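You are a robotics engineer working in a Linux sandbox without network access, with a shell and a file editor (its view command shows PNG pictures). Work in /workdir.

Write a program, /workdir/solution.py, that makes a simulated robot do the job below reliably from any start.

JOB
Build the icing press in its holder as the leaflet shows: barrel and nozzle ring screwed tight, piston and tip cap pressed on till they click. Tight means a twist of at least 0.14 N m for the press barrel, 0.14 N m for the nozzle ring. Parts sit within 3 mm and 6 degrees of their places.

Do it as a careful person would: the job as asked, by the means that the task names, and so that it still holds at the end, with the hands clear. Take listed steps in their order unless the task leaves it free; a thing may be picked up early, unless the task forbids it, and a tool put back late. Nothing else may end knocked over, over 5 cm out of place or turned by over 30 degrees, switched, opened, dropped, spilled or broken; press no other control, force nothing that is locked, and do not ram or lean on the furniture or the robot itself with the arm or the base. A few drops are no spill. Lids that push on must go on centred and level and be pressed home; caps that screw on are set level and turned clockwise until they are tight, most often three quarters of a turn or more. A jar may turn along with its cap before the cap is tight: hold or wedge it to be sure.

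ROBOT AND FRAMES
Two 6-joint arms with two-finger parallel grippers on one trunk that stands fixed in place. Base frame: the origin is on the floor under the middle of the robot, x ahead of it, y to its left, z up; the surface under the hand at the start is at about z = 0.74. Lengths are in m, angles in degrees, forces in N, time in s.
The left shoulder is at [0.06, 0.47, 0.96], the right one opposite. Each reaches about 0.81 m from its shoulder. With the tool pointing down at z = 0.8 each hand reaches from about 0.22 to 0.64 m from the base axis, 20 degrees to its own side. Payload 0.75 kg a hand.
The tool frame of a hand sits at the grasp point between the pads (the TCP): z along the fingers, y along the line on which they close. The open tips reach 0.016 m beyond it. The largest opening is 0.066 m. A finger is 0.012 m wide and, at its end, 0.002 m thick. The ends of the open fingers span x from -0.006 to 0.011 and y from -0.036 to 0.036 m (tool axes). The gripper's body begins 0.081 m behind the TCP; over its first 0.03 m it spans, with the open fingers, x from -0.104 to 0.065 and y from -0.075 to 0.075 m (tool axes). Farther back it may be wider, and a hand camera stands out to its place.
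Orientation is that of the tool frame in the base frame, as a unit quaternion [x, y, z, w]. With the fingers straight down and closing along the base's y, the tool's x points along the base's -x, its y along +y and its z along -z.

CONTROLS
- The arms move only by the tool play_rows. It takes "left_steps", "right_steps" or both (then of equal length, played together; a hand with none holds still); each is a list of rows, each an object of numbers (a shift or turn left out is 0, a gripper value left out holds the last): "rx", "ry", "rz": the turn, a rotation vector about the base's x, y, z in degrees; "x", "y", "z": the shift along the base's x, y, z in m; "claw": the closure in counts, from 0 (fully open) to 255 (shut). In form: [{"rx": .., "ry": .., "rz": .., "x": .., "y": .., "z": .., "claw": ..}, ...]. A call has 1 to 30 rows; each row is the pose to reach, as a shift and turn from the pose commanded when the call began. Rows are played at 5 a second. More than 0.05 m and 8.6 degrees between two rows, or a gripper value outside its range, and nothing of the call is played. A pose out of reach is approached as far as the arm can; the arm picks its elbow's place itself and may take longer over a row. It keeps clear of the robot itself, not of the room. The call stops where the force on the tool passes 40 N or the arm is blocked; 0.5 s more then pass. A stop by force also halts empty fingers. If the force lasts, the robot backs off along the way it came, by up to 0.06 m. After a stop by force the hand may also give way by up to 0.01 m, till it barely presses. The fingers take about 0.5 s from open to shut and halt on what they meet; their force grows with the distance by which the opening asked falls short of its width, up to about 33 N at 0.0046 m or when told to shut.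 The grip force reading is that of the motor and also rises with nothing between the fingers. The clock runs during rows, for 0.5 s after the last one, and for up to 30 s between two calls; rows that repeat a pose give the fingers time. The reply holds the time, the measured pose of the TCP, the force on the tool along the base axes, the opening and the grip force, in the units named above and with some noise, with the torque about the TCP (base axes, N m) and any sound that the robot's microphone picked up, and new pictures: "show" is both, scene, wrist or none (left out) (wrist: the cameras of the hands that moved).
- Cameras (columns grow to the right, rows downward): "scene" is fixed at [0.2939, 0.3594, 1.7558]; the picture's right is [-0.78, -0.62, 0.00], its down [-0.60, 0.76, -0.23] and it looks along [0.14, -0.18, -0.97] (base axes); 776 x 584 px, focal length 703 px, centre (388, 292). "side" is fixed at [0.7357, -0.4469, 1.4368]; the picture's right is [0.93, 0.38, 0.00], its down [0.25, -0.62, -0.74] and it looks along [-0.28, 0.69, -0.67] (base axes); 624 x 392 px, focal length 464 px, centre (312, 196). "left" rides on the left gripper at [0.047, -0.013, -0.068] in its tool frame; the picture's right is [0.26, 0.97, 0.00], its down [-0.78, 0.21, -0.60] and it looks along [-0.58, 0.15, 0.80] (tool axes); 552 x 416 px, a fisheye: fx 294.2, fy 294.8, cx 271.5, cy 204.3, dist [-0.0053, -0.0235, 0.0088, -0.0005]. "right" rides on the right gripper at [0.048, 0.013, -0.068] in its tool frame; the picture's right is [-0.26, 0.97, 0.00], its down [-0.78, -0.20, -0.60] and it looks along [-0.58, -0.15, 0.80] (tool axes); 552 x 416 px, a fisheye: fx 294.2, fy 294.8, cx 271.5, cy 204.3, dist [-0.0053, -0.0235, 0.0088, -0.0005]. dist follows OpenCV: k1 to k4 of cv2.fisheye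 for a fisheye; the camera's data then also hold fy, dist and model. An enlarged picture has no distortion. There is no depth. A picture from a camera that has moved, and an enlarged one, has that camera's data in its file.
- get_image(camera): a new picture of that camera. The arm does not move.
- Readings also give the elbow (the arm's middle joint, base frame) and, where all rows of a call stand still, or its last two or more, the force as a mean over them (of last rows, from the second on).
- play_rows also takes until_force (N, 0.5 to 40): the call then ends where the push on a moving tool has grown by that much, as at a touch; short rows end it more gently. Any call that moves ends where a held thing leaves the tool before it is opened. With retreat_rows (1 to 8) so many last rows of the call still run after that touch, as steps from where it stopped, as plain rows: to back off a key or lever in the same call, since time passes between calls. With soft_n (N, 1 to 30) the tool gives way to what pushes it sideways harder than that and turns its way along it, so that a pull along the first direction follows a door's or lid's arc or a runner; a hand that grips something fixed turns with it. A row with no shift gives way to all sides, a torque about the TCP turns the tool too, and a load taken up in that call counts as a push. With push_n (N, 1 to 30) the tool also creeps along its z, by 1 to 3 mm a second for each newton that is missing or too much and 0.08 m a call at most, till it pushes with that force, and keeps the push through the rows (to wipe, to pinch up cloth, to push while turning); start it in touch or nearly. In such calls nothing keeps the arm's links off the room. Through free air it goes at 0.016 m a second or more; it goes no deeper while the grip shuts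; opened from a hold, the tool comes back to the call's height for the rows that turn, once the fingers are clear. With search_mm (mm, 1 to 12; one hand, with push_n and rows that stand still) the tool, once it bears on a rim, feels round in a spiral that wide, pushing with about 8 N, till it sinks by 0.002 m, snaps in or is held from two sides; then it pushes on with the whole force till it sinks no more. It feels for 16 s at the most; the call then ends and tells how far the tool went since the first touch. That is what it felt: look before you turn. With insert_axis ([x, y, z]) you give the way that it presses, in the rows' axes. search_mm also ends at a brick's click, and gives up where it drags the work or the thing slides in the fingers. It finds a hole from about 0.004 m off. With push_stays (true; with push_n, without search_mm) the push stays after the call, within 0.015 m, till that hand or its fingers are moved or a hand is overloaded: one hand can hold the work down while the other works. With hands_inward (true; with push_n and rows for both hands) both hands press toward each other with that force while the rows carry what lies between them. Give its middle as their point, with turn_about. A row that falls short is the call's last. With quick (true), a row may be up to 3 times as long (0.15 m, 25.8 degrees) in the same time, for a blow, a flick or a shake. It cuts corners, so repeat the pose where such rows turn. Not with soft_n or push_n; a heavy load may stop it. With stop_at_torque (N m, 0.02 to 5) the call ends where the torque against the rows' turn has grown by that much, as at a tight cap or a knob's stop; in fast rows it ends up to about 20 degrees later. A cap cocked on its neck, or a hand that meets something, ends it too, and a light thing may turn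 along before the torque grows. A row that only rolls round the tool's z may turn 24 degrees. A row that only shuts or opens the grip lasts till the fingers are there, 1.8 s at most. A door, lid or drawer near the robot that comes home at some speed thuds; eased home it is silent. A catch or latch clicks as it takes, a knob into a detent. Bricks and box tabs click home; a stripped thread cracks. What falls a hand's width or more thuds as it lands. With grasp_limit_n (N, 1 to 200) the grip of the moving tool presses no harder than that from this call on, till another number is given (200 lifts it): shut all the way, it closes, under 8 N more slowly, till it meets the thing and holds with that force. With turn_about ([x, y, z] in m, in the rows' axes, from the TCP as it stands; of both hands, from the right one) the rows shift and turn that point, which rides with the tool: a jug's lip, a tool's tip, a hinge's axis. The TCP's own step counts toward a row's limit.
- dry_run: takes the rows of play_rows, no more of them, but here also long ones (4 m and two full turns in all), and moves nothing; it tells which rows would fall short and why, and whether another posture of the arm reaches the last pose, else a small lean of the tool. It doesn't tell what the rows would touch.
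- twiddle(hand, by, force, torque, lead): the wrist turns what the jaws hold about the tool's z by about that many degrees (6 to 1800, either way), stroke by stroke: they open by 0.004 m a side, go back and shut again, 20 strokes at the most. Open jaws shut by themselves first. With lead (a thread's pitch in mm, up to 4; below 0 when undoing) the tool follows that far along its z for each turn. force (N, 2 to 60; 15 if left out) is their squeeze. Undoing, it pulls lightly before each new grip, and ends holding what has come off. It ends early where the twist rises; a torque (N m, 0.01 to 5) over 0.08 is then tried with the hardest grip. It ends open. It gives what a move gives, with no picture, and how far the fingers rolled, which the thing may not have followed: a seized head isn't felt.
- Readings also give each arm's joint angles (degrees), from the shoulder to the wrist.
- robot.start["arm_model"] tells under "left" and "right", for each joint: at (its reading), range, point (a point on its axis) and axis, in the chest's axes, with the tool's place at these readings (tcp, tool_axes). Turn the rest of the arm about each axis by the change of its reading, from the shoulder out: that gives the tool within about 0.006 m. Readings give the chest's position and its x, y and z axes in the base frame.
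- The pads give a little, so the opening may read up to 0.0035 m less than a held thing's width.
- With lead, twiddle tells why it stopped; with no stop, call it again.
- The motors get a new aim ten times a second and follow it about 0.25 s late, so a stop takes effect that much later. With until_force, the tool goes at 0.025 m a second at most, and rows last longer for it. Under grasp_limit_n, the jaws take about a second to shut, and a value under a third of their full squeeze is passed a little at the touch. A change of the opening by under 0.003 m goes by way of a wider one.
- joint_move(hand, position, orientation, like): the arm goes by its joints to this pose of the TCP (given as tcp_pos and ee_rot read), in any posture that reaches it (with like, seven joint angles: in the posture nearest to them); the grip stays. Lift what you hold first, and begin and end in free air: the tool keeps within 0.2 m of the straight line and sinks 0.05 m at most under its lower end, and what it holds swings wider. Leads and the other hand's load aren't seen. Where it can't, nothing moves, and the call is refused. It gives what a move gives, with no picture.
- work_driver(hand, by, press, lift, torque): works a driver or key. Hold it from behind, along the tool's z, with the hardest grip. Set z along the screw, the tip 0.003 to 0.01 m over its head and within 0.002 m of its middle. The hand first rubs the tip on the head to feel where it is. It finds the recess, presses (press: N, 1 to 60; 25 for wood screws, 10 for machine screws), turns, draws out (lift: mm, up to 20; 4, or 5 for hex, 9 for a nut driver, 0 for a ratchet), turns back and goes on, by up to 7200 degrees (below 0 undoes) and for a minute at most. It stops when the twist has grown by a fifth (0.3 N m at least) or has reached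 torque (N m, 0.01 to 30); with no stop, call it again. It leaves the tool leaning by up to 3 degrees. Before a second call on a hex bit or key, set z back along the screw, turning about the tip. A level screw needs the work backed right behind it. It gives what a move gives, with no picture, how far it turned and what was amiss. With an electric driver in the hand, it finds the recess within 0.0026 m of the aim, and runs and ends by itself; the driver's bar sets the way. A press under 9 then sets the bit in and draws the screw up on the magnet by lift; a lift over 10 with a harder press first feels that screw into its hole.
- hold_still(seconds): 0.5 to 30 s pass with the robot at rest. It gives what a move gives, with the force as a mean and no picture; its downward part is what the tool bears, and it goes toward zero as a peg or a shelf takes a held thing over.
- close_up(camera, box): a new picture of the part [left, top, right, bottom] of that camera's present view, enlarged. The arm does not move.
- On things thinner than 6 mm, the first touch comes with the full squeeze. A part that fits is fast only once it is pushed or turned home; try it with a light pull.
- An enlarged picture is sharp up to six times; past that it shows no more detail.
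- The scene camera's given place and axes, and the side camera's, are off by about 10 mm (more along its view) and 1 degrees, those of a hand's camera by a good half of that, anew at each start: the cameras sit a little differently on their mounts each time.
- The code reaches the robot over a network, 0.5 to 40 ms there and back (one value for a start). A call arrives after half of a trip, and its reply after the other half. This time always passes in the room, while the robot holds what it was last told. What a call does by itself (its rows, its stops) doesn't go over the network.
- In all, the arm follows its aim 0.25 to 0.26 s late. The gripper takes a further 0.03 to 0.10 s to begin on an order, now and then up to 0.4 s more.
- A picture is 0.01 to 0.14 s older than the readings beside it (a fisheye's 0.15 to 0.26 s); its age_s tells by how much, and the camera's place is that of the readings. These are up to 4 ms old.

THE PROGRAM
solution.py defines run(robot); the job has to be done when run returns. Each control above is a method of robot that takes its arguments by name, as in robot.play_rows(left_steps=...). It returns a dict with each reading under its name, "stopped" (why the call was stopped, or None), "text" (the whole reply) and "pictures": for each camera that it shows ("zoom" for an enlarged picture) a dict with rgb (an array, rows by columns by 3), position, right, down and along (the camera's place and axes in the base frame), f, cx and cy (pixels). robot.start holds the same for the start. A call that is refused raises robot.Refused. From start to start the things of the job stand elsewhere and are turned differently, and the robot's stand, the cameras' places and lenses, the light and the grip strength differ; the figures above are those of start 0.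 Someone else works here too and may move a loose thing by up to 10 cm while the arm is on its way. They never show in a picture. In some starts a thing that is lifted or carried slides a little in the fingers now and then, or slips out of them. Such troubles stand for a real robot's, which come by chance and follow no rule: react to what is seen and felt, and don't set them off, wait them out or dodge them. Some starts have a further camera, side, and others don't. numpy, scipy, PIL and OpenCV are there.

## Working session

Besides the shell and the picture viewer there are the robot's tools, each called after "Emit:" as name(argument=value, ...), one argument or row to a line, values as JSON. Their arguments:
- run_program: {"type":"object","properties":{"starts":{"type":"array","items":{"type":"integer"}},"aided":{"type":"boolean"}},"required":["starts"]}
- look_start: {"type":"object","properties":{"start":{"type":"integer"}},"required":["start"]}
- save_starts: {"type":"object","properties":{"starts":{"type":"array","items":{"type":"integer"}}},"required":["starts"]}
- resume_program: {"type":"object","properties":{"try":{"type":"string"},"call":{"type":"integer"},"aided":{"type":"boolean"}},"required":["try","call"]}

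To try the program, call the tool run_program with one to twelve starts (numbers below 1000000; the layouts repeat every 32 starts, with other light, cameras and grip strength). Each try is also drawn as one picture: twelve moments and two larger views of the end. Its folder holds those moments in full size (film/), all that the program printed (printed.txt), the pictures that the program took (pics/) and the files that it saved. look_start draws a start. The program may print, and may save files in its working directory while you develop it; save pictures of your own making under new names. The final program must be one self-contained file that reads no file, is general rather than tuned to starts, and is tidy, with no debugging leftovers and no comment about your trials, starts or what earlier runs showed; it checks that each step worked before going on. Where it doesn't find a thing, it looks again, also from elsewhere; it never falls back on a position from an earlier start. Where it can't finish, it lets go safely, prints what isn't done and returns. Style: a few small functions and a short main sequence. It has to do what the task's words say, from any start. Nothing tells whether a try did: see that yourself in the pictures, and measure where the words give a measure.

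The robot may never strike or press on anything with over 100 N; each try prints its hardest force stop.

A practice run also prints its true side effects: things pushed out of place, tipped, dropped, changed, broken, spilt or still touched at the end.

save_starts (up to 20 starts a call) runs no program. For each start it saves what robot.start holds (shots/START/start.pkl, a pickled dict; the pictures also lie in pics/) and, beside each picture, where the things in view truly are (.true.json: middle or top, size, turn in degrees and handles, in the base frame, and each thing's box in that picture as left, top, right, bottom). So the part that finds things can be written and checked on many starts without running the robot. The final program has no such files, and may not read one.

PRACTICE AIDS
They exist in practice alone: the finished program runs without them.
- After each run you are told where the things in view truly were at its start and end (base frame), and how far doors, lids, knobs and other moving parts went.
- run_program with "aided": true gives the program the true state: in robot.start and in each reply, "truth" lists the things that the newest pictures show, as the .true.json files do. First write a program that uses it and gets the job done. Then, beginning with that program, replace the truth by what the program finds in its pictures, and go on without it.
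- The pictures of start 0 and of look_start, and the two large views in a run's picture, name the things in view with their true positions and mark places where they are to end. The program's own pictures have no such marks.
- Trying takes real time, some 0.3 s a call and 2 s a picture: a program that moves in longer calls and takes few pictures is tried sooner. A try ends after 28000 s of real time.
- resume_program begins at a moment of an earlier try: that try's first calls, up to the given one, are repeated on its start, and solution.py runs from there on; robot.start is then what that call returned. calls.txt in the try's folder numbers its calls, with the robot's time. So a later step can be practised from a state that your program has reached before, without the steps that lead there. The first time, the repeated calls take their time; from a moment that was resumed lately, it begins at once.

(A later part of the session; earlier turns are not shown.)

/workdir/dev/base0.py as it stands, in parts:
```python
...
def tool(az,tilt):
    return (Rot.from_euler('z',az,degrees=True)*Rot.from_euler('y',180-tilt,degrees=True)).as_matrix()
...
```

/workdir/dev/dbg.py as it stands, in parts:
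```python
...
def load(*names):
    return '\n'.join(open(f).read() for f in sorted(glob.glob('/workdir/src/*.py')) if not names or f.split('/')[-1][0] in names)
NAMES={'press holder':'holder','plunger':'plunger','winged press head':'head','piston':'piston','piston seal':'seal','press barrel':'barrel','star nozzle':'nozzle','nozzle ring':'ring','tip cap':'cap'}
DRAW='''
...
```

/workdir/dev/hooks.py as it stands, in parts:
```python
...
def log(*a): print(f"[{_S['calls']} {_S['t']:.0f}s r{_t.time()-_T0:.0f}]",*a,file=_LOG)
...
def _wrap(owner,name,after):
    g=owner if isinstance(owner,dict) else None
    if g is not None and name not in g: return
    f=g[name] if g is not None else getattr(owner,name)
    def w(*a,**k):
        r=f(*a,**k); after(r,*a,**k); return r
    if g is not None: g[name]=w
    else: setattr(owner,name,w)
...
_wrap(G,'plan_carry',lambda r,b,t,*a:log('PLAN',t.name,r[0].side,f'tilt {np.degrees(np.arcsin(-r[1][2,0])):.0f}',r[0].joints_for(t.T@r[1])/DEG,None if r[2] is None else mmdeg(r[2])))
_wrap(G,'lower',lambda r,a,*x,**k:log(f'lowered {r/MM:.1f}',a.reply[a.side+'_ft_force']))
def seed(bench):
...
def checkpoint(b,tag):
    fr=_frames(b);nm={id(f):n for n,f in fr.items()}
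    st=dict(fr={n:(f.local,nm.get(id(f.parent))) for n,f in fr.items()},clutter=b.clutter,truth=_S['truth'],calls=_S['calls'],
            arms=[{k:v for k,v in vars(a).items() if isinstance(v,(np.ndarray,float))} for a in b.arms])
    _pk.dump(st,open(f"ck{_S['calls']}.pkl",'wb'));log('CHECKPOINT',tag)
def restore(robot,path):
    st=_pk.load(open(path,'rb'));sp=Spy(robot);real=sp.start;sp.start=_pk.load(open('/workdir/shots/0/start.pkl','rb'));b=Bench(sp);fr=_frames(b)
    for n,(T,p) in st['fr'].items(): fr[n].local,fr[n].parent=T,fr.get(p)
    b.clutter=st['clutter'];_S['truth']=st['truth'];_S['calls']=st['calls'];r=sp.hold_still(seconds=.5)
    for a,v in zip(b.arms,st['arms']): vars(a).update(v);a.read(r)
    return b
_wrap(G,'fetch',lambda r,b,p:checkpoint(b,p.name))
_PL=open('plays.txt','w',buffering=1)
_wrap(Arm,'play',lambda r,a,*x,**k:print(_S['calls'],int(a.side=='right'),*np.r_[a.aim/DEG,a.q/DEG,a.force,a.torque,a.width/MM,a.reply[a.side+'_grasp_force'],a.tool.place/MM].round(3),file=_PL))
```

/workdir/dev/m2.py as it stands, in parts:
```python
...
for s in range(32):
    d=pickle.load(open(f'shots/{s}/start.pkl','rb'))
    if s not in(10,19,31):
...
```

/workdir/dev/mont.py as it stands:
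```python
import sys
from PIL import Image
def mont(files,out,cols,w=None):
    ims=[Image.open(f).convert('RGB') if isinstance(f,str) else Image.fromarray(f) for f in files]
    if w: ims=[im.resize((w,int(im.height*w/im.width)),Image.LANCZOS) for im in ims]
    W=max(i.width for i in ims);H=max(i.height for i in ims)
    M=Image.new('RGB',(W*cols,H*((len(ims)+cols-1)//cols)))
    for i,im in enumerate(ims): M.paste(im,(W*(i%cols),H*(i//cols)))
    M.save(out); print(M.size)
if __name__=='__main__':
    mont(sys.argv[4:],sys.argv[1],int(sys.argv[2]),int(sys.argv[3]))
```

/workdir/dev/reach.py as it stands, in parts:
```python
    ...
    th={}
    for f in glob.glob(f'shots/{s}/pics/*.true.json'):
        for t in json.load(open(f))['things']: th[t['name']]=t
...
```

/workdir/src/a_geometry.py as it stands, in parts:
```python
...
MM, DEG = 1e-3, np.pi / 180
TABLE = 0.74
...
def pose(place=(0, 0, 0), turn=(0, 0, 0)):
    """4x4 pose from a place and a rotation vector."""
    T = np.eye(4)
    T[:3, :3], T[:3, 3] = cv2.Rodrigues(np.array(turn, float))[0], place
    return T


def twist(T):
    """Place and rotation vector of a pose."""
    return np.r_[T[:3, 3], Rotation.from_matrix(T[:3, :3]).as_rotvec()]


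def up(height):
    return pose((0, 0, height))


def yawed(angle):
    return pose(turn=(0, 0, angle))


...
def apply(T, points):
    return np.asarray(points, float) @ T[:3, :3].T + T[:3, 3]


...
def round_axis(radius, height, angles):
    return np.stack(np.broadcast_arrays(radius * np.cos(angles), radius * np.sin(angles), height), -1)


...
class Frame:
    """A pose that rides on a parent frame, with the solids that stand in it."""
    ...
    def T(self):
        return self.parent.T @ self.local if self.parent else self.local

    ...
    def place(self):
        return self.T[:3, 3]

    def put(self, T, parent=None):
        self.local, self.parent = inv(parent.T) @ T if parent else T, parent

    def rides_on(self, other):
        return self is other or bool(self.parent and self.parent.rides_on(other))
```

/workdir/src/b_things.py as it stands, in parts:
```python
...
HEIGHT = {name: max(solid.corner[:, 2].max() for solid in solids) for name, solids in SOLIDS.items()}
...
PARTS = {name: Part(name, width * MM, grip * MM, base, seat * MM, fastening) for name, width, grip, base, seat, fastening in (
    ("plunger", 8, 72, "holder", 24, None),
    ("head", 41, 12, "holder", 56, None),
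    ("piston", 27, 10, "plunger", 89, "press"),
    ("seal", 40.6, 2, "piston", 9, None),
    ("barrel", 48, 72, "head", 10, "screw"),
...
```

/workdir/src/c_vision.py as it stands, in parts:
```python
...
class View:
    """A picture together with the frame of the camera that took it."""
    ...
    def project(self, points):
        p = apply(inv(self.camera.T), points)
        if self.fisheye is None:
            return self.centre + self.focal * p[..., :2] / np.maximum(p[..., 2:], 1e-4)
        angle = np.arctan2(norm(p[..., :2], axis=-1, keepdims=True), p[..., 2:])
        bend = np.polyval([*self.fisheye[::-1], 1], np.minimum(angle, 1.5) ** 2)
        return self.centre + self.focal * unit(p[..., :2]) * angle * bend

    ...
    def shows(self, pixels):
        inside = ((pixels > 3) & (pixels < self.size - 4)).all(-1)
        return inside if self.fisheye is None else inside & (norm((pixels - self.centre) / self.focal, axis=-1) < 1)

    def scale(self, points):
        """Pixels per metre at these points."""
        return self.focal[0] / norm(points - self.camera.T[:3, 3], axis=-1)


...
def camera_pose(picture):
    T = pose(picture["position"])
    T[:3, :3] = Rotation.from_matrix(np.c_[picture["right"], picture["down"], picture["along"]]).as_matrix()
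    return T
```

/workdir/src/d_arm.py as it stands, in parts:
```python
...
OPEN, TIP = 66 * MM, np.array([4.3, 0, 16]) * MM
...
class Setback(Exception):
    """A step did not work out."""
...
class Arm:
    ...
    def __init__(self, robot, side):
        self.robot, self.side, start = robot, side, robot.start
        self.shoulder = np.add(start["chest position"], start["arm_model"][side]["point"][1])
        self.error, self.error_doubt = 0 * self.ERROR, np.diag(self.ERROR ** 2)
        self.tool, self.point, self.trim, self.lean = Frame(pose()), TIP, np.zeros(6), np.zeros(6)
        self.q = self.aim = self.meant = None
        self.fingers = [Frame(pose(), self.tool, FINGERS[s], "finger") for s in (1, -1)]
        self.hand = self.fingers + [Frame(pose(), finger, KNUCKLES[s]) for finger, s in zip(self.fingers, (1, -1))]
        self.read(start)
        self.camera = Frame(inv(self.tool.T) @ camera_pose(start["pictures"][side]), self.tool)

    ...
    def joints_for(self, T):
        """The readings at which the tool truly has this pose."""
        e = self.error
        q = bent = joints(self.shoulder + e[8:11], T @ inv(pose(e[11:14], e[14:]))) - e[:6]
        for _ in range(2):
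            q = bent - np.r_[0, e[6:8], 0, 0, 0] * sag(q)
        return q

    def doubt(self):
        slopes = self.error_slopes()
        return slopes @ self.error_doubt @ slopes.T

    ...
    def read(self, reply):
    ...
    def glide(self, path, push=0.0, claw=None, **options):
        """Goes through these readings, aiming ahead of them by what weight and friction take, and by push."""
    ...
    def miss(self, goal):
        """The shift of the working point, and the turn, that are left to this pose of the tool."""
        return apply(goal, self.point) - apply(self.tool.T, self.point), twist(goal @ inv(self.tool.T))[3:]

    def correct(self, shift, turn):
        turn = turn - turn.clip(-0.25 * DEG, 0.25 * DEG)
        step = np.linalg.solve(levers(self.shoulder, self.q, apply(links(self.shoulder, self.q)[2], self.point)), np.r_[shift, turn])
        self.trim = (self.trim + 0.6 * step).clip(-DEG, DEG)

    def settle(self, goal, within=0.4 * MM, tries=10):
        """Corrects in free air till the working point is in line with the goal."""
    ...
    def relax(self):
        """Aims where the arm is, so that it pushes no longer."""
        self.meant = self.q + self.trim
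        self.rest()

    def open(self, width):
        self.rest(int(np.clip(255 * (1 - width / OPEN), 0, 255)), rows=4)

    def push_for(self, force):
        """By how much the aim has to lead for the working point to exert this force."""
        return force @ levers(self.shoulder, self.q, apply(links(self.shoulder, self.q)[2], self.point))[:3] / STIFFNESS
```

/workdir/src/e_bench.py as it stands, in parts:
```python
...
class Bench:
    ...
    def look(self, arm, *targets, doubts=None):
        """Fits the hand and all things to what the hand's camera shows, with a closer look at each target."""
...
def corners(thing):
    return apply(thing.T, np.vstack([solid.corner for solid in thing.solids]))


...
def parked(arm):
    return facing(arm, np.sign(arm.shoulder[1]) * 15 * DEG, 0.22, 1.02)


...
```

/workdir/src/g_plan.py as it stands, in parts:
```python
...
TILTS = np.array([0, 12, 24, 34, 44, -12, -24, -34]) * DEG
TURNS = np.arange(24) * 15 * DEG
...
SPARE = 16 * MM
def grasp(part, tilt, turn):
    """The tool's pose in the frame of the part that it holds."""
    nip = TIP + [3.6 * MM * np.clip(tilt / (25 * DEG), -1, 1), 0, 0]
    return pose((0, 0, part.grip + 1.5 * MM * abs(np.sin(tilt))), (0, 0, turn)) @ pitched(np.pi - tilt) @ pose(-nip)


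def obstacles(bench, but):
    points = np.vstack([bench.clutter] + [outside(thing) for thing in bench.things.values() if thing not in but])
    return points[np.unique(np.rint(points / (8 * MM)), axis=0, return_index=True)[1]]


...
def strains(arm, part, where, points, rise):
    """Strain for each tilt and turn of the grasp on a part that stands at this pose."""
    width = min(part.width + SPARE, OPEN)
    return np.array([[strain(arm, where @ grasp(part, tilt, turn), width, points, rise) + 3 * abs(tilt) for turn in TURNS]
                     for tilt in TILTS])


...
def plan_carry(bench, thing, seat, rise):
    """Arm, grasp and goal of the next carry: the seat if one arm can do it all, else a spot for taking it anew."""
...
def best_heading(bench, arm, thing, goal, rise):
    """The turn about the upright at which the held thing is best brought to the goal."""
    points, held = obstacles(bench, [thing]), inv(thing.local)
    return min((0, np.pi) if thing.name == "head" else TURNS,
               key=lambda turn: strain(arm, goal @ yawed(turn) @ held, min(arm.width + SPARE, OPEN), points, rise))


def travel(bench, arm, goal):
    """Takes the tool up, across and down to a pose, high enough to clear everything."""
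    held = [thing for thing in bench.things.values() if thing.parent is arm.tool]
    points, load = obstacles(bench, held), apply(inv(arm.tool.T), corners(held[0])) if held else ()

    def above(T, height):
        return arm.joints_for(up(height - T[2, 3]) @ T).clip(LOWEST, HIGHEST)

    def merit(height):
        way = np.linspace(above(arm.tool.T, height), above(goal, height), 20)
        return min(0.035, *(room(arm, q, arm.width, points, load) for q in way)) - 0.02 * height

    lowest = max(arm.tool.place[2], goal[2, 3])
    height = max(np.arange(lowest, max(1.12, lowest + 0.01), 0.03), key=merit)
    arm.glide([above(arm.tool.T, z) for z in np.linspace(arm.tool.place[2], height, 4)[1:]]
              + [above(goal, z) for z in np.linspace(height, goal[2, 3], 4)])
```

```bash
cd /workdir
python - <<'E'
s=open('/workdir/src/g_plan.py').read()
a=s.index('def travel(')
s=s[:a]+'''def plan_strokes(bench, thing):
    """Arm, tilt, first heading and sweep of the clockwise strokes that turn a thing most easily."""
    part, points, plans = PARTS[thing.name], obstacles(bench, [thing]), []
    for arm in bench.arms:
        for tilt, row in zip(TILTS, strains(arm, part, pose(thing.place), points, 0.06)):
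            for first in np.flatnonzero(row < 60):
                costs = row[first - np.arange(len(row))]
                for count in range(2, np.r_[costs < 60, False].argmin()):
                    plans.append((np.mean(costs[:count + 1] ** 2) ** 0.5 + 100 / count + 15 * abs(tilt), arm, tilt, TURNS[first], TURNS[count]))
    if not plans:
        raise Setback(f"no arm can turn the {thing.name}")
    return min(plans, key=lambda plan: plan[0])[1:]


'''+s[a:]
open('/workdir/src/g_plan.py','w').write(s)
E
cat > src/h_steps.py <<'E'


# ---------------------------------------------------------------- handling

THREAD = 6 * MM
TIGHT, SNUG = 0.36, 0.22
NUDGES = np.vstack([[0, 0, 0], round_axis(0.75 * MM * np.sqrt(np.arange(12)), 0, 2.4 * np.arange(12))])


def upright(T):
    return pose(T[:3, 3], (0, 0, np.arctan2(T[1, 0], T[0, 0])))


def slide_to(arm, goal, step=8 * MM, within=1.2 * MM):
    """Takes the tool straight up or down to the pose, in short corrected steps."""
    height = arm.tool.place[2] - goal[2, 3]
    for rest in np.linspace(height, 0, 2 + int(abs(height) / step))[1:]:
        arm.settle(up(rest) @ goal, within, 4)


def park(bench, arm):
    if norm(arm.tool.place - parked(arm)[:3, 3]) > 0.06:
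        travel(bench, arm, parked(arm))


def behold(bench, arm, thing, *others):
    """Looks at a thing, which has to be about where it is believed to be."""
    bench.look(arm, thing, *others)
    if thing.seen < 0.4:
        raise Setback(f"the {thing.name} is not where it should be")


def headroom(bench, thing):
    """How far the fingertips have to rise from a grip on the thing to be over all that stands there."""
    there = [other for other in bench.things.values() if norm((other.place - thing.place)[:2]) < 15 * MM]
    return max(corners(other)[:, 2].max() for other in there) - thing.place[2] - PARTS[thing.name].grip


def reach_round(bench, arm, thing, hold):
    """Brings the open fingers down round a thing; hold gives the tool's pose from where the thing is seen."""
    for other in bench.arms:
        if other is not arm:
            park(bench, other)
    arm.point, over = TIP, headroom(bench, thing)
    arm.open(PARTS[thing.name].width + SPARE)
    travel(bench, arm, up(over + 45 * MM) @ hold())
    behold(bench, arm, thing)
    arm.settle(up(over + 15 * MM) @ hold(), 2 * MM)
    behold(bench, arm, thing)
    slide_to(arm, up(2 * MM) @ hold())


def grip(arm, thing, goal, force):
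    arm.settle(goal, 0.7 * MM)
    arm.rest(255, rows=3, grasp_limit_n=force)
    if not -4.5 * MM < arm.width - PARTS[thing.name].width < 3 * MM:
        raise Setback(f"the fingers have not got the {thing.name}")


def take(bench, arm, thing, hold):
    """Picks a thing up."""
    reach_round(bench, arm, thing, lambda: thing.T @ hold)
    grip(arm, thing, thing.T @ hold, 20)
    thing.put(thing.T, arm.tool)
    slide_to(arm, up(30 * MM) @ arm.tool.T, 16 * MM, 3 * MM)
    behold(bench, arm, thing)


def lower(arm, goal, force):
    """Lets the held thing down in line with the tool's goal till it bears the force or clicks. Tells whether it clicked."""
    height, push = -arm.miss(goal)[0][2], 0.0
    while push < force + 10 and height > -8 * MM:
        arm.glide([arm.joints_for(up(height - (1 if push else 2.5) * MM) @ goal)], arm.push_for([0, 0, -push]))
        shift, turn = arm.miss(goal)
        arm.correct(shift * [1, 1, 0], turn)
        sunk, height = height + shift[2], -shift[2]
        if arm.clicked():
            return True
        if arm.force[2] > force and sunk < 0.5 * MM:
            break
        push = push + 2 + push / 8 if arm.force[2] > 3 or sunk < 0.3 * MM else 0.0
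    return False


def bring(bench, arm, thing, seat, entry, fastening=None):
    """Carries the held thing over the seat, lines it up just above where it enters, and lets it down, nudging it if it catches."""
    heading = yawed(best_heading(bench, arm, thing, upright(seat.T), entry + 25 * MM))
    base = [seat.parent] if seat.parent else []

    def goal(height, nudge=(0, 0, 0)):
        arm.point = thing.local[:3, 3]
        return pose(nudge) @ up(height) @ upright(seat.T) @ heading @ inv(thing.local)

    travel(bench, arm, goal(entry + 25 * MM))
    behold(bench, arm, thing, *base)
    arm.settle(goal(entry + 8 * MM), 1.5 * MM)
    behold(bench, arm, thing, *base)
    for count, nudge in enumerate(NUDGES):
        arm.settle(goal(entry + 2 * MM, nudge))
        clicked = lower(arm, goal(0, nudge), (15 if fastening == "press" else 5) + count / 2)
        arm.relax()
        behold(bench, arm, thing)
        entry = thing.place[2] - seat.place[2]
        if clicked if fastening == "press" else entry < 2 * MM + THREAD * (fastening == "screw"):
            return
        arm.settle(up(3 * MM) @ arm.tool.T, 1.5 * MM, 3)
    raise Setback(f"the {thing.name} does not go home")


def let_go(bench, arm, thing, base):
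    thing.put(thing.T, base)
    arm.point = TIP
    arm.open(PARTS[thing.name].width + SPARE)
    slide_to(arm, up(headroom(bench, thing) + 15 * MM) @ arm.tool.T, within=2 * MM)
    bench.look(arm, thing, doubts={thing: doubt((2, 2, 3), 3)})


def fetch(bench, part):
    """Brings a part onto its seat, by way of the table if need be."""
    thing, base = bench.things[part.name], bench.things[part.base]
    seat = Frame(up(part.seat), base)
    built = [other for other in bench.things.values() if other.parent and other.rides_on(bench.holder)]
    entry = max([5 * MM] + [other.place[2] + HEIGHT[other.name] - seat.place[2] for other in built])
    while thing.parent is not base:
        arm, hold, spot = plan_carry(bench, thing, upright(seat.T), entry + 25 * MM)
        take(bench, arm, thing, hold)
        if spot is None:
            bring(bench, arm, thing, seat, entry, part.fastening)
        else:
            bring(bench, arm, thing, Frame(spot), 0)
        let_go(bench, arm, thing, base if spot is None else None)


def stroke(arm, hold, first, sweep):
    """Turns the held thing clockwise, bearing lightly on it. Tells whether it has become tight."""
    turn, snug = first, 0
    while turn > first - sweep + DEG:
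        turn = max(turn - (5 if arm.twisting() > 0.15 else 12) * DEG, first - sweep)
        goal = hold(turn)
        goal[2, 3] = arm.tool.place[2] - 0.3 * MM
        arm.glide([arm.joints_for(goal)], arm.push_for([0, 0, -4]))
        shift, lean = arm.miss(goal)
        arm.correct(shift * [1, 1, 0], lean * [1, 1, 0])
        snug = snug + 1 if arm.twisting() > SNUG else 0
        if arm.twisting() > TIGHT or snug > 4:
            return True
    return False


def screw(bench, part):
    """Turns a part that sits on its thread, stroke by stroke, till it is down and tight."""
    thing, base = bench.things[part.name], bench.things[part.base]
    arm, tilt, first, sweep = plan_strokes(bench, thing)

    def hold(turn=first):
        return pose(apply(thing.T, (0, 0, part.grip))) @ up(-part.grip) @ grasp(part, tilt, turn)

    reach_round(bench, arm, thing, hold)
    for _ in range(2 + int(1000 * DEG / sweep)):
        grip(arm, thing, hold(), 30)
        thing.put(thing.T, arm.tool)
        tight = stroke(arm, lambda turn, start=hold(), axis=pose(thing.place): axis @ yawed(turn - first) @ inv(axis) @ start, first, sweep)
        thing.put(thing.T, base)
        arm.relax()
        arm.open(part.width + SPARE)
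        behold(bench, arm, thing)
        if tight and thing.local[2, 3] < part.seat + 1.5 * MM:
            return let_go(bench, arm, thing, base)
        back = (twist(hold() @ inv(arm.tool.T))[5] + 5 * DEG) % (2 * np.pi)
        for turn in np.linspace(first - back, first, 2 + int(back * (0.5 + 10 * abs(tilt))))[1:]:
            arm.settle(hold(turn), 2 * MM, 2)
    raise Setback(f"the {part.name} does not get tight")
E
cat >> src/d_arm.py <<'E'

    def clicked(self):
        return any(sound in (self.reply.get("heard") or "") for sound in ("snap", "click"))

    def twisting(self):
        """The torque about the upright through the working point with which the work resists a clockwise turn."""
        return (self.torque - np.cross(self.tool.T[:3, :3] @ self.point, self.force))[2]
E
python - <<'E'
s=open('/workdir/dev/hooks.py').read()
s=s.replace("""_wrap(G,'lower',lambda r,a,*x,**k:log(f'lowered {r/MM:.1f}',a.reply[a.side+'_ft_force']))""","""_wrap(G,'lower',lambda r,a,g,*x,**k:log(f'lowered',r,-a.miss(g)[0]/MM,a.force))
_wrap(G,'stroke',lambda r,a,*x,**k:log(f'stroke',r,f'{a.twisting():.2f}',a.force))
_wrap(G,'plan_strokes',lambda r,b,t:log('STROKES',t.name,r[0].side,np.array(r[1:])/DEG))""")
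s=s.replace("_wrap(G,'fetch',lambda r,b,p:checkpoint(b,p.name))","_wrap(G,'fetch',lambda r,b,p:checkpoint(b,p.name))\n_wrap(G,'screw',lambda r,b,p:checkpoint(b,'screwed '+p.name))")
open('/workdir/dev/hooks.py','w').write(s)
E
cat > dev/x4.py <<'E'
import traceback
def run(robot):
  try:
    b=restore(robot,'/workdir/runs/019_start14/ck417.pkl');a=b.arms[0];th=b.things['barrel'];head=b.things['head']
    a.relax();let_go(b,a,th,head)
    screw(b,PARTS['barrel'])
    for n in('nozzle','ring','cap'):
        fetch(b,PARTS[n])
        if n=='ring': screw(b,PARTS[n])
  except Exception: log(traceback.format_exc())
E
./mk dev/x4.py
```

```text
(no output)
```

Emit:
resume_program(
  try="019_start14",
  call=417,
  aided=true,
)

```text
start 14: the program ran to its end; ended at 558 s after 143 calls; force stops 0; side effects: none; picture: runs/021_start14/film.png
truly, at the start (base frame, m): press holder middle [0.375, 0.181, 0.774], turned 90.0 degrees; plunger middle [0.258, 0.291, 0.789], turned -3.0 degrees; winged press head middle [0.411, 0.024, 0.75], turned -21.0 degrees; piston seal middle [0.53, 0.297, 0.744], turned -21.0 degrees; star nozzle middle [0.554, -0.122, 0.76], turned 29.0 degrees; piston middle [0.615, 0.196, 0.75], turned 78.0 degrees; press barrel middle [0.496, 0.411, 0.793], turned 2.0 degrees; nozzle ring middle [0.417, 0.412, 0.749], turned -72.0 degrees; tip cap middle [0.495, 0.195, 0.75], turned 27.0 degrees; lid middle [0.58, 0.71, 0.828], turned -90.0 degrees; cake tin middle [0.57, -0.31, 0.777], turned -90.0 degrees; biscuit tin middle [0.58, 0.71, 0.782], turned -90.0 degrees
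truly, at the end (base frame, m): press holder middle [0.375, 0.181, 0.774], turned 90.0 degrees; plunger middle [0.375, 0.18, 0.813], turned -1.0 degrees; winged press head middle [0.375, 0.179, 0.806], turned 90.0 degrees; piston seal middle [0.375, 0.18, 0.866], turned -15.0 degrees; star nozzle middle [0.554, -0.122, 0.76], turned 29.0 degrees; piston middle [0.375, 0.18, 0.863], turned -62.0 degrees; press barrel middle [0.375, 0.179, 0.859], turned -35.0 degrees; nozzle ring middle [0.417, 0.412, 0.749], turned -72.0 degrees; tip cap middle [0.495, 0.195, 0.75], turned 27.0 degrees; lid middle [0.58, 0.71, 0.828], turned -90.0 degrees; biscuit tin middle [0.58, 0.71, 0.782], turned -90.0 degrees; cake tin middle [0.57, -0.31, 0.777], turned -90.0 degrees
```

```bash
cd /workdir && cut -c1-230 runs/021_start14/log.txt
```

```text
[430 416s r13] look1 l w64.6 barrel 0.81/550 [0.6 -1.0 72.1 -0.3 0.1] TRUE [1.0 -1.0] z72 tilt0 
[430 416s r14] STROKES barrel left [0.0 105.0 300.0]
[435 425s r24] look2 l w64.6 barrel 0.85/520 [0.5 -0.9 71.9 -0.1 -0.1] TRUE [1.0 -1.0] z72 tilt0 
[440 428s r29] look3 l w64.6 barrel 0.82/550 [0.5 -0.8 72.1 0.0 -0.0] TRUE [1.0 -1.0] z72 tilt0 
[473 458s r79] stroke False 0.06 [1.6 -0.1 2.9]
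[478 461s r86] look4 l w63.8 barrel 0.87/532 [-0.1 -1.3 69.4 0.2 0.0] TRUE [0.0 -2.0] z70 tilt0 
[514 502s r151] stroke False 0.08 [0.9 -2.7 4.3]
[519 504s r158] look5 l w64.6 barrel 0.88/532 [0.1 -1.1 66.8 0.5 0.0] TRUE [0.0 -1.0] z67 tilt0 
[541 531s r203] stroke True 0.80 [3.3 -4.0 6.0]
[546 534s r211] look6 l w63.8 barrel 0.92/544 [0.2 -1.4 65.8 0.3 -0.0] TRUE [0.0 -2.0] z66 tilt0 
[558 543s r221] look7 l w63.8 barrel 0.89/580 [0.2 -1.4 66.0 0.2 -0.0] TRUE [0.0 -2.0] z66 tilt0 
[558 543s r221] CHECKPOINT screwed barrel
[558 543s r224] PLAN nozzle right tilt 44 [49.5 67.0 58.8 -58.8 47.2 102.7] None
[560 558s r234] Traceback (most recent call last):
  File "solution.py", line 1112, in run
    fetch(b,PARTS[n])
    ~~~~~^^^^^^^^^^^^
  File "solution.py", line 1056, in w
    r=f(*a,**k); after(r,*a,**k); return r
  File "solution.py", line 976, in fetch
    take(bench, arm, thing, hold)
    ~~~~^^^^^^^^^^^^^^^^^^^^^^^^^
  File "solution.py", line 912, in take
    reach_round(bench, arm, thing, lambda: thing.T @ hold)
    ~~~~~~~~~~~^^^^^^^^^^^^^^^^^^^^^^^^^^^^^^^^^^^^^^^^^^^
  File "solution.py", line 895, in reach_round
    arm.open(PARTS[thing.name].width + SPARE)
    ~~~~~~~~^^^^^^^^^^^^^^^^^^^^^^^^^^^^^^^^^
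  File "solution.py", line 606, in open
    self.rest(int(np.clip(255 * (1 - width / OPEN), 0, 255)), rows=4)
    ~~~~~~~~~^^^^^^^^^^^^^^^^^^^^^^^^^^^^^^^^^^^^^^^^^^^^^^^^^^^^^^^^
  File "solution.py", line 598, in rest
    self.glide([self.meant - self.trim] * rows, claw=claw, **options)
                ~~~~~~~~~~~^~~~~~~~~~~
TypeError: unsupported operand type(s) for -: 'NoneType' and 'float'
```

```bash
cd /workdir && awk '$1>=534 && $1<=542{print $1,$14,$20}' runs/021_start14/plays.txt | paste -s; sed -i "s/vars(a).update(v);a.read(r)/vars(a).update(v);a.read(r);a.meant=a.q if a.meant is None else a.meant/" dev/hooks.py; cat > dev/x4.py <<'E'
import traceback
def run(robot):
  try:
    b=restore(robot,'/workdir/runs/021_start14/ck558.pkl')
    for n in('nozzle','ring','cap'):
        fetch(b,PARTS[n])
        if n=='ring': screw(b,PARTS[n])
  except Exception: log(traceback.format_exc(limit=-2))
E
./mk dev/x4.py
```

```text
534 -79.6 0.02	535 -67.5 0.06	536 -55.9 0.08	537 -43.9 0.18	538 -39.2 0.25	539 -34.2 0.29	540 -29.3 0.25	541 -25.4 0.81	542 -25.7 0.07
```

Emit:
resume_program(
  try="021_start14",
  call=558,
  aided=true,
)

```text
start 14: the program ran to its end; ended at 575 s after 10 calls; force stops 0; side effects: none; picture: runs/022_start14/film.png
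truly, at the start (base frame, m): press holder middle [0.375, 0.181, 0.774], turned 90.0 degrees; plunger middle [0.258, 0.291, 0.789], turned -3.0 degrees; winged press head middle [0.411, 0.024, 0.75], turned -21.0 degrees; piston seal middle [0.53, 0.297, 0.744], turned -21.0 degrees; star nozzle middle [0.554, -0.122, 0.76], turned 29.0 degrees; piston middle [0.615, 0.196, 0.75], turned 78.0 degrees; press barrel middle [0.496, 0.411, 0.793], turned 2.0 degrees; nozzle ring middle [0.417, 0.412, 0.749], turned -72.0 degrees; tip cap middle [0.495, 0.195, 0.75], turned 27.0 degrees; lid middle [0.58, 0.71, 0.828], turned -90.0 degrees; cake tin middle [0.57, -0.31, 0.777], turned -90.0 degrees; biscuit tin middle [0.58, 0.71, 0.782], turned -90.0 degrees
truly, at the end (base frame, m): press holder middle [0.375, 0.181, 0.774], turned 90.0 degrees; plunger middle [0.375, 0.18, 0.813], turned -1.0 degrees; winged press head middle [0.375, 0.179, 0.806], turned 90.0 degrees; piston seal middle [0.375, 0.18, 0.866], turned -15.0 degrees; star nozzle middle [0.554, -0.122, 0.76], turned 29.0 degrees; piston middle [0.375, 0.18, 0.863], turned -62.0 degrees; press barrel middle [0.375, 0.179, 0.859], turned -35.0 degrees; nozzle ring middle [0.417, 0.412, 0.749], turned -72.0 degrees; tip cap middle [0.495, 0.195, 0.75], turned 27.0 degrees; cake tin middle [0.57, -0.31, 0.777], turned -90.0 degrees; press leaflet middle [0.779, 0.129, 0.873], turned -94.0 degrees; lid middle [0.58, 0.71, 0.828], turned -90.0 degrees; biscuit tin middle [0.58, 0.71, 0.782], turned -90.0 degrees
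```

```bash
cd /workdir && cut -c1-230 runs/022_start14/log.txt
```

```text
[559 544s r181] PLAN nozzle right tilt 44 [49.5 67.0 58.8 -58.8 47.2 102.7] None
[568 575s r206] look1 r w44.8 nozzle 0.16/94 [175.5 -298.6 -0.1 -0.0 0.0] TRUE [179.0 -303.0] z0 tilt0 noz0.2
[568 575s r206] Traceback (most recent call last):
  File "solution.py", line 897, in reach_round
    behold(bench, arm, thing)
    ~~~~~~^^^^^^^^^^^^^^^^^^^
  File "solution.py", line 880, in behold
    raise Setback(f"the {thing.name} is not where it should be")
<run_path>.Setback: the nozzle is not where it should be
```

View /workdir/runs/022_start14/dbg/1.jpg

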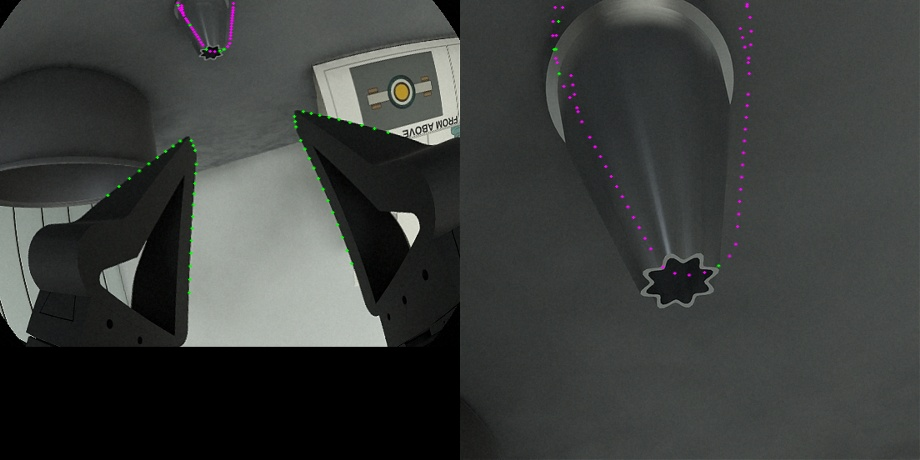

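```bash
cd /workdir && cat > dev/s0.py <<'E'
from dbg import *
exec(load('a','b','c'));exec(DRAW)
P=[];out=[]
for s in range(32):
    d=pickle.load(open(f'shots/{s}/start.pkl','rb'));th={}
    for f in glob.glob(f'shots/{s}/pics/*.true.json'):
        for t in json.load(open(f))['things']: th[t['name']]=t
    p=d['pictures']['scene'];v=View(p,Frame(camera_pose(p)))
    if s in(0,1):
        for n in th:
            if n not in NAMES: print({k:x for k,x in th[n].items() if k!='box'})
    P+=[th[n]['centre'] for n in NAMES]
    o=[n for n in th if not v.shows(v.project(np.array(th[n]['centre'])))]
    m=min(min((px:=v.project(np.array(th[n]['centre']))).min(),(v.size-px).min())/v.scale(np.array(th[n]['centre'])) for n in NAMES)
    near=min(norm(np.subtract(th[n]['centre'],th[k]['centre'])[:2]) for n in NAMES for k in th if 'tin' in k)
    out.append(f"{s}:{1000/v.scale(np.array([.45,.2,.74])):.1f} m{m*100:.0f} t{near*100:.0f} {''.join(n[0] for n in o)}{'' if 'side' in d['pictures'] else ' noside'} {p.get('model','')}")
print(' | '.join(out));P=np.array(P);print(P.min(0),P.max(0))
E
python dev/s0.py; python dev/mont.py view/a.png 3 520 shots/{1,5,12,17,22,27}/pics/000_scene.png
```

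```text
{'name': 'cake tin', 'centre': [0.57, -0.31, 0.777], 'size': [0.21, 0.207, 0.075], 'yaw': -90.0, 'tilt': 0, 'foot_top_z': [0.74, 0.815]}
(1560, 782)Traceback (most recent call last):
  File "/workdir/dev/s0.py", line 15, in <module>
    near=min(norm(np.subtract(th[n]['centre'],th[k]['centre'])[:2]) for n in NAMES for k in th if 'tin' in k)
ValueError: min() iterable argument is empty
```

View /workdir/view/a.png

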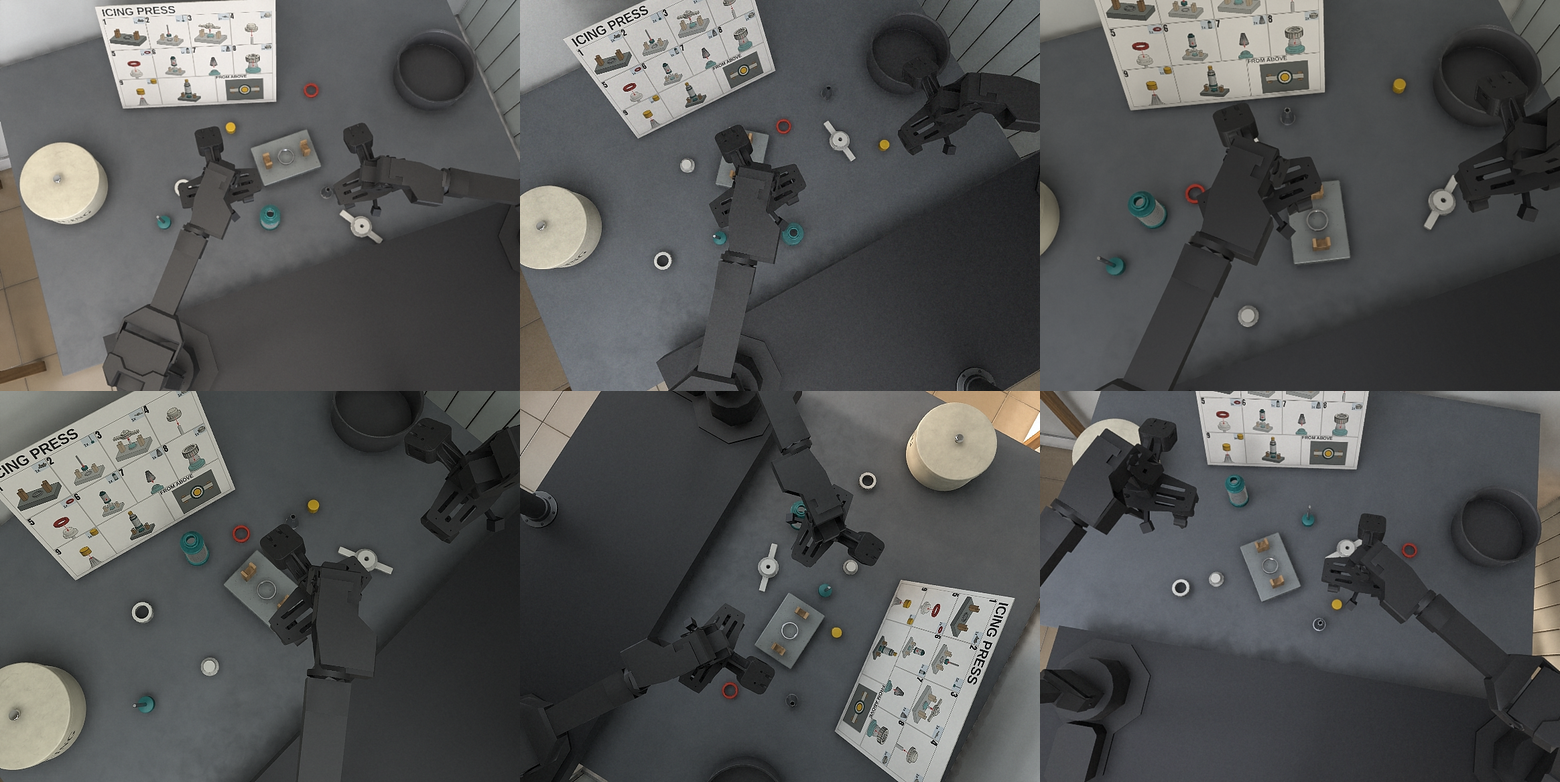

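```bash
cd /workdir && sed -i "s/near=min(norm(np.subtract(th\[n\]\['centre'\],th\[k\]\['centre'\])\[:2\]) for n in NAMES for k in th if 'tin' in k)/near=min([9]+[norm(np.subtract(th[n]['centre'],th[k]['centre'])[:2]) for n in NAMES for k in th if 'tin' in k])/; s/if s in(0,1):/if s in(14,28):/" dev/s0.py && python dev/s0.py; python - <<'E'
import pickle
st=pickle.load(open('/workdir/runs/021_start14/ck558.pkl','rb'))
for n,t in st['truth'].items():
    if n in('press leaflet','lid','biscuit tin','cake tin'): print(t)
E
grep -l leaflet shots/*/pics/*.true.json | wc -l
```

```text
{'name': 'lid', 'centre': [0.58, 0.71, 0.828], 'size': [0.202, 0.202, 0.034], 'yaw': -90.0, 'tilt': 0, 'foot_top_z': [0.811, 0.845], 'handles': [[0.58, 0.71, 0.84]]}
{'name': 'cake tin', 'centre': [0.57, -0.31, 0.777], 'size': [0.21, 0.207, 0.075], 'yaw': -90.0, 'tilt': 0, 'foot_top_z': [0.74, 0.815]}
{'name': 'biscuit tin', 'centre': [0.58, 0.71, 0.782], 'size': [0.196, 0.196, 0.085], 'yaw': -90.0, 'tilt': 0, 'foot_top_z': [0.74, 0.825]}
0:1.5 m22 t22 c  | 1:1.8 m25 t900   | 2:2.3 m49 t900   | 3:1.8 m31 t18   | 4:1.8 m24 t900   | 5:1.8 m27 t23   | 6:1.5 m20 t900   | 7:1.8 m23 t900   | 8:1.6 m14 t900   | 9:2.6 m45 t17   | 10:1.7 m29 t900   | 11:1.6 m9 t26   | 12:1.4 m14 t900   | 13:1.7 m33 t30   | 14:1.4 m21 t19 l  | 15:2.2 m36 t29   | 16:1.7 m19 t900   | 17:1.5 m18 t900   | 18:1.8 m13 t17   | 19:1.8 m31 t21   | 20:2.1 m39 t900   | 21:1.9 m33 t900   | 22:1.7 m20 t900   | 23:1.6 m20 t900   | 24:1.6 m12 t17   | 25:1.6 m25 t900   | 26:1.9 m14 t900   | 27:1.9 m30 t900   | 28:1.7 m14 t900   | 29:1.7 m16 t18   | 30:1.7 m16 t900   | 31:1.5 m21 t900  
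[ 0.24 -0.35  0.74] [0.71 0.56 0.79]
{'name': 'lid', 'centre': [0.58, 0.71, 0.828], 'size': [0.202, 0.202, 0.034], 'yaw': -90.0, 'tilt': 0, 'foot_top_z': [0.811, 0.845], 'handles': [[0.58, 0.71, 0.84]]}
{'name': 'cake tin', 'centre': [0.57, -0.31, 0.777], 'size': [0.21, 0.207, 0.075], 'yaw': -90.0, 'tilt': 0, 'foot_top_z': [0.74, 0.815]}
{'name': 'biscuit tin', 'centre': [0.58, 0.71, 0.782], 'size': [0.196, 0.196, 0.085], 'yaw': -90.0, 'tilt': 0, 'foot_top_z': [0.74, 0.825]}
{'name': 'press leaflet', 'centre': [0.779, 0.129, 0.873], 'size': [0.42, 0.193, 0.265], 'yaw': -94.0, 'tilt': 0, 'foot_top_z': [0.74, 1.005]}
16
```

```bash
cd /workdir && cat > dev/s1.py <<'E'
from dbg import *
exec(load('a','b','c'));exec(DRAW)
R={};TB=[]
grid=np.array([(x,y,TABLE) for x in np.arange(.25,.68,.02) for y in np.arange(-.3,.6,.02)])
for s in range(32):
    d=pickle.load(open(f'shots/{s}/start.pkl','rb'));p=d['pictures']['scene'];v=View(p,Frame(camera_pose(p)))
    px=v.project(grid);px=px[v.shows(px)].astype(int);lab=cv2.GaussianBlur(v.lab,(0,0),.8);smp=lab[px[:,1],px[:,0]];tb=np.median(smp,0);TB.append(tb)
    rel=(lab-tb)/(tb[0]+16)
    for t in json.load(open(f'shots/{s}/pics/000_scene.true.json'))['things']:
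        l,u,r,b=np.clip(t['box'],0,None);x=rel[u:b,l:r].reshape(-1,3)
        if len(x): R.setdefault(t['name'],[]).append(np.r_[np.quantile(x,.9,axis=0),np.quantile(x,.1,axis=0)])
    x=(smp-tb)/(tb[0]+16);R.setdefault('table',[]).append(np.r_[np.quantile(x,.88,axis=0),np.quantile(x,.1,axis=0)])
print(np.min(TB,0),np.max(TB,0))
for n,x in R.items(): print(f'{n:20}',*np.quantile(x,[.15,.5,.95],axis=0))
E
python dev/s1.py
```

```text
Traceback (most recent call last):
  File "/workdir/dev/s1.py", line 10, in <module>
    l,u,r,b=np.clip(t['box'],0,None);x=rel[u:b,l:r].reshape(-1,3)
                    ~^^^^^^^
KeyError: 'box'
```

```bash
cd /workdir && sed -i "s/np.clip(t\['box'\],0,None)/np.clip(t.get('box',[0]*4),0,None)/" dev/s1.py && python dev/s1.py
```

```text
[26.87 -2.68 -5.14] [49.62  1.08  5.11]
press holder         [ 0.26  0.01  0.05 -0.38 -0.03 -0.01] [ 0.29  0.01  0.06 -0.21 -0.03 -0.  ] [ 0.33  0.03  0.12 -0.11 -0.02  0.01]
plunger              [ 0.1  -0.03 -0.01 -0.23 -0.36 -0.08] [ 0.15 -0.   -0.   -0.17 -0.32 -0.07] [ 0.27  0.01  0.02 -0.11 -0.26 -0.05]
winged press head    [ 0.58  0.    0.08 -0.33 -0.02 -0.02] [ 0.67  0.01  0.11 -0.21 -0.01 -0.01] [ 0.8   0.02  0.15 -0.08 -0.    0.  ]
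piston seal          [-0.07  0.59  0.39 -0.31  0.01 -0.01] [-0.    0.64  0.43 -0.28  0.01  0.  ] [ 0.06  0.72  0.49 -0.16  0.02  0.02]
star nozzle          [-0.1   0.    0.01 -0.34 -0.01 -0.03] [-0.03  0.01  0.01 -0.29 -0.01 -0.01] [ 0.28  0.02  0.03 -0.24  0.    0.  ]
piston               [ 0.7   0.    0.09 -0.21 -0.02  0.01] [ 0.77  0.01  0.11 -0.06 -0.01  0.02] [0.86 0.03 0.17 0.05 0.   0.04]
press barrel         [ 0.06 -0.01  0.01 -0.34 -0.34 -0.08] [ 0.16 -0.    0.03 -0.21 -0.31 -0.07] [ 0.33  0.01  0.08 -0.13 -0.25 -0.06]
nozzle ring          [ 0.7   0.01  0.08 -0.41 -0.02 -0.01] [ 0.77  0.01  0.11 -0.34 -0.01  0.01] [ 0.88  0.03  0.15 -0.26  0.    0.03]
tip cap              [ 0.44  0.04  1.   -0.18  0.    0.15] [ 0.5   0.07  1.09 -0.11  0.01  0.19] [ 0.6   0.13  1.16 -0.06  0.03  0.24]
cake tin             [-0.23  0.01  0.01 -0.5  -0.01 -0.02] [-0.16  0.01  0.03 -0.47 -0.01  0.  ] [-0.1   0.03  0.06 -0.42  0.    0.02]
table                [ 0.11  0.01  0.02 -0.36 -0.02 -0.03] [ 0.14  0.01  0.03 -0.31 -0.01 -0.02] [ 0.18  0.02  0.06 -0.13 -0.01 -0.01]
biscuit tin          [ 0.56  0.02  0.16 -0.51 -0.01  0.  ] [ 0.56  0.02  0.16 -0.51 -0.01  0.  ] [ 0.56  0.02  0.16 -0.51 -0.01  0.  ]
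press leaflet        [ 0.81  0.01  0.07 -0.14 -0.02 -0.02] [ 0.86  0.01  0.09 -0.1  -0.02 -0.01] [ 0.93  0.02  0.12 -0.02 -0.01 -0.  ]
lid                  [ 0.8   0.01  0.23 -0.31 -0.02  0.01] [ 0.84  0.01  0.24 -0.3  -0.02  0.02] [ 0.89  0.02  0.25 -0.27 -0.02  0.03]
```

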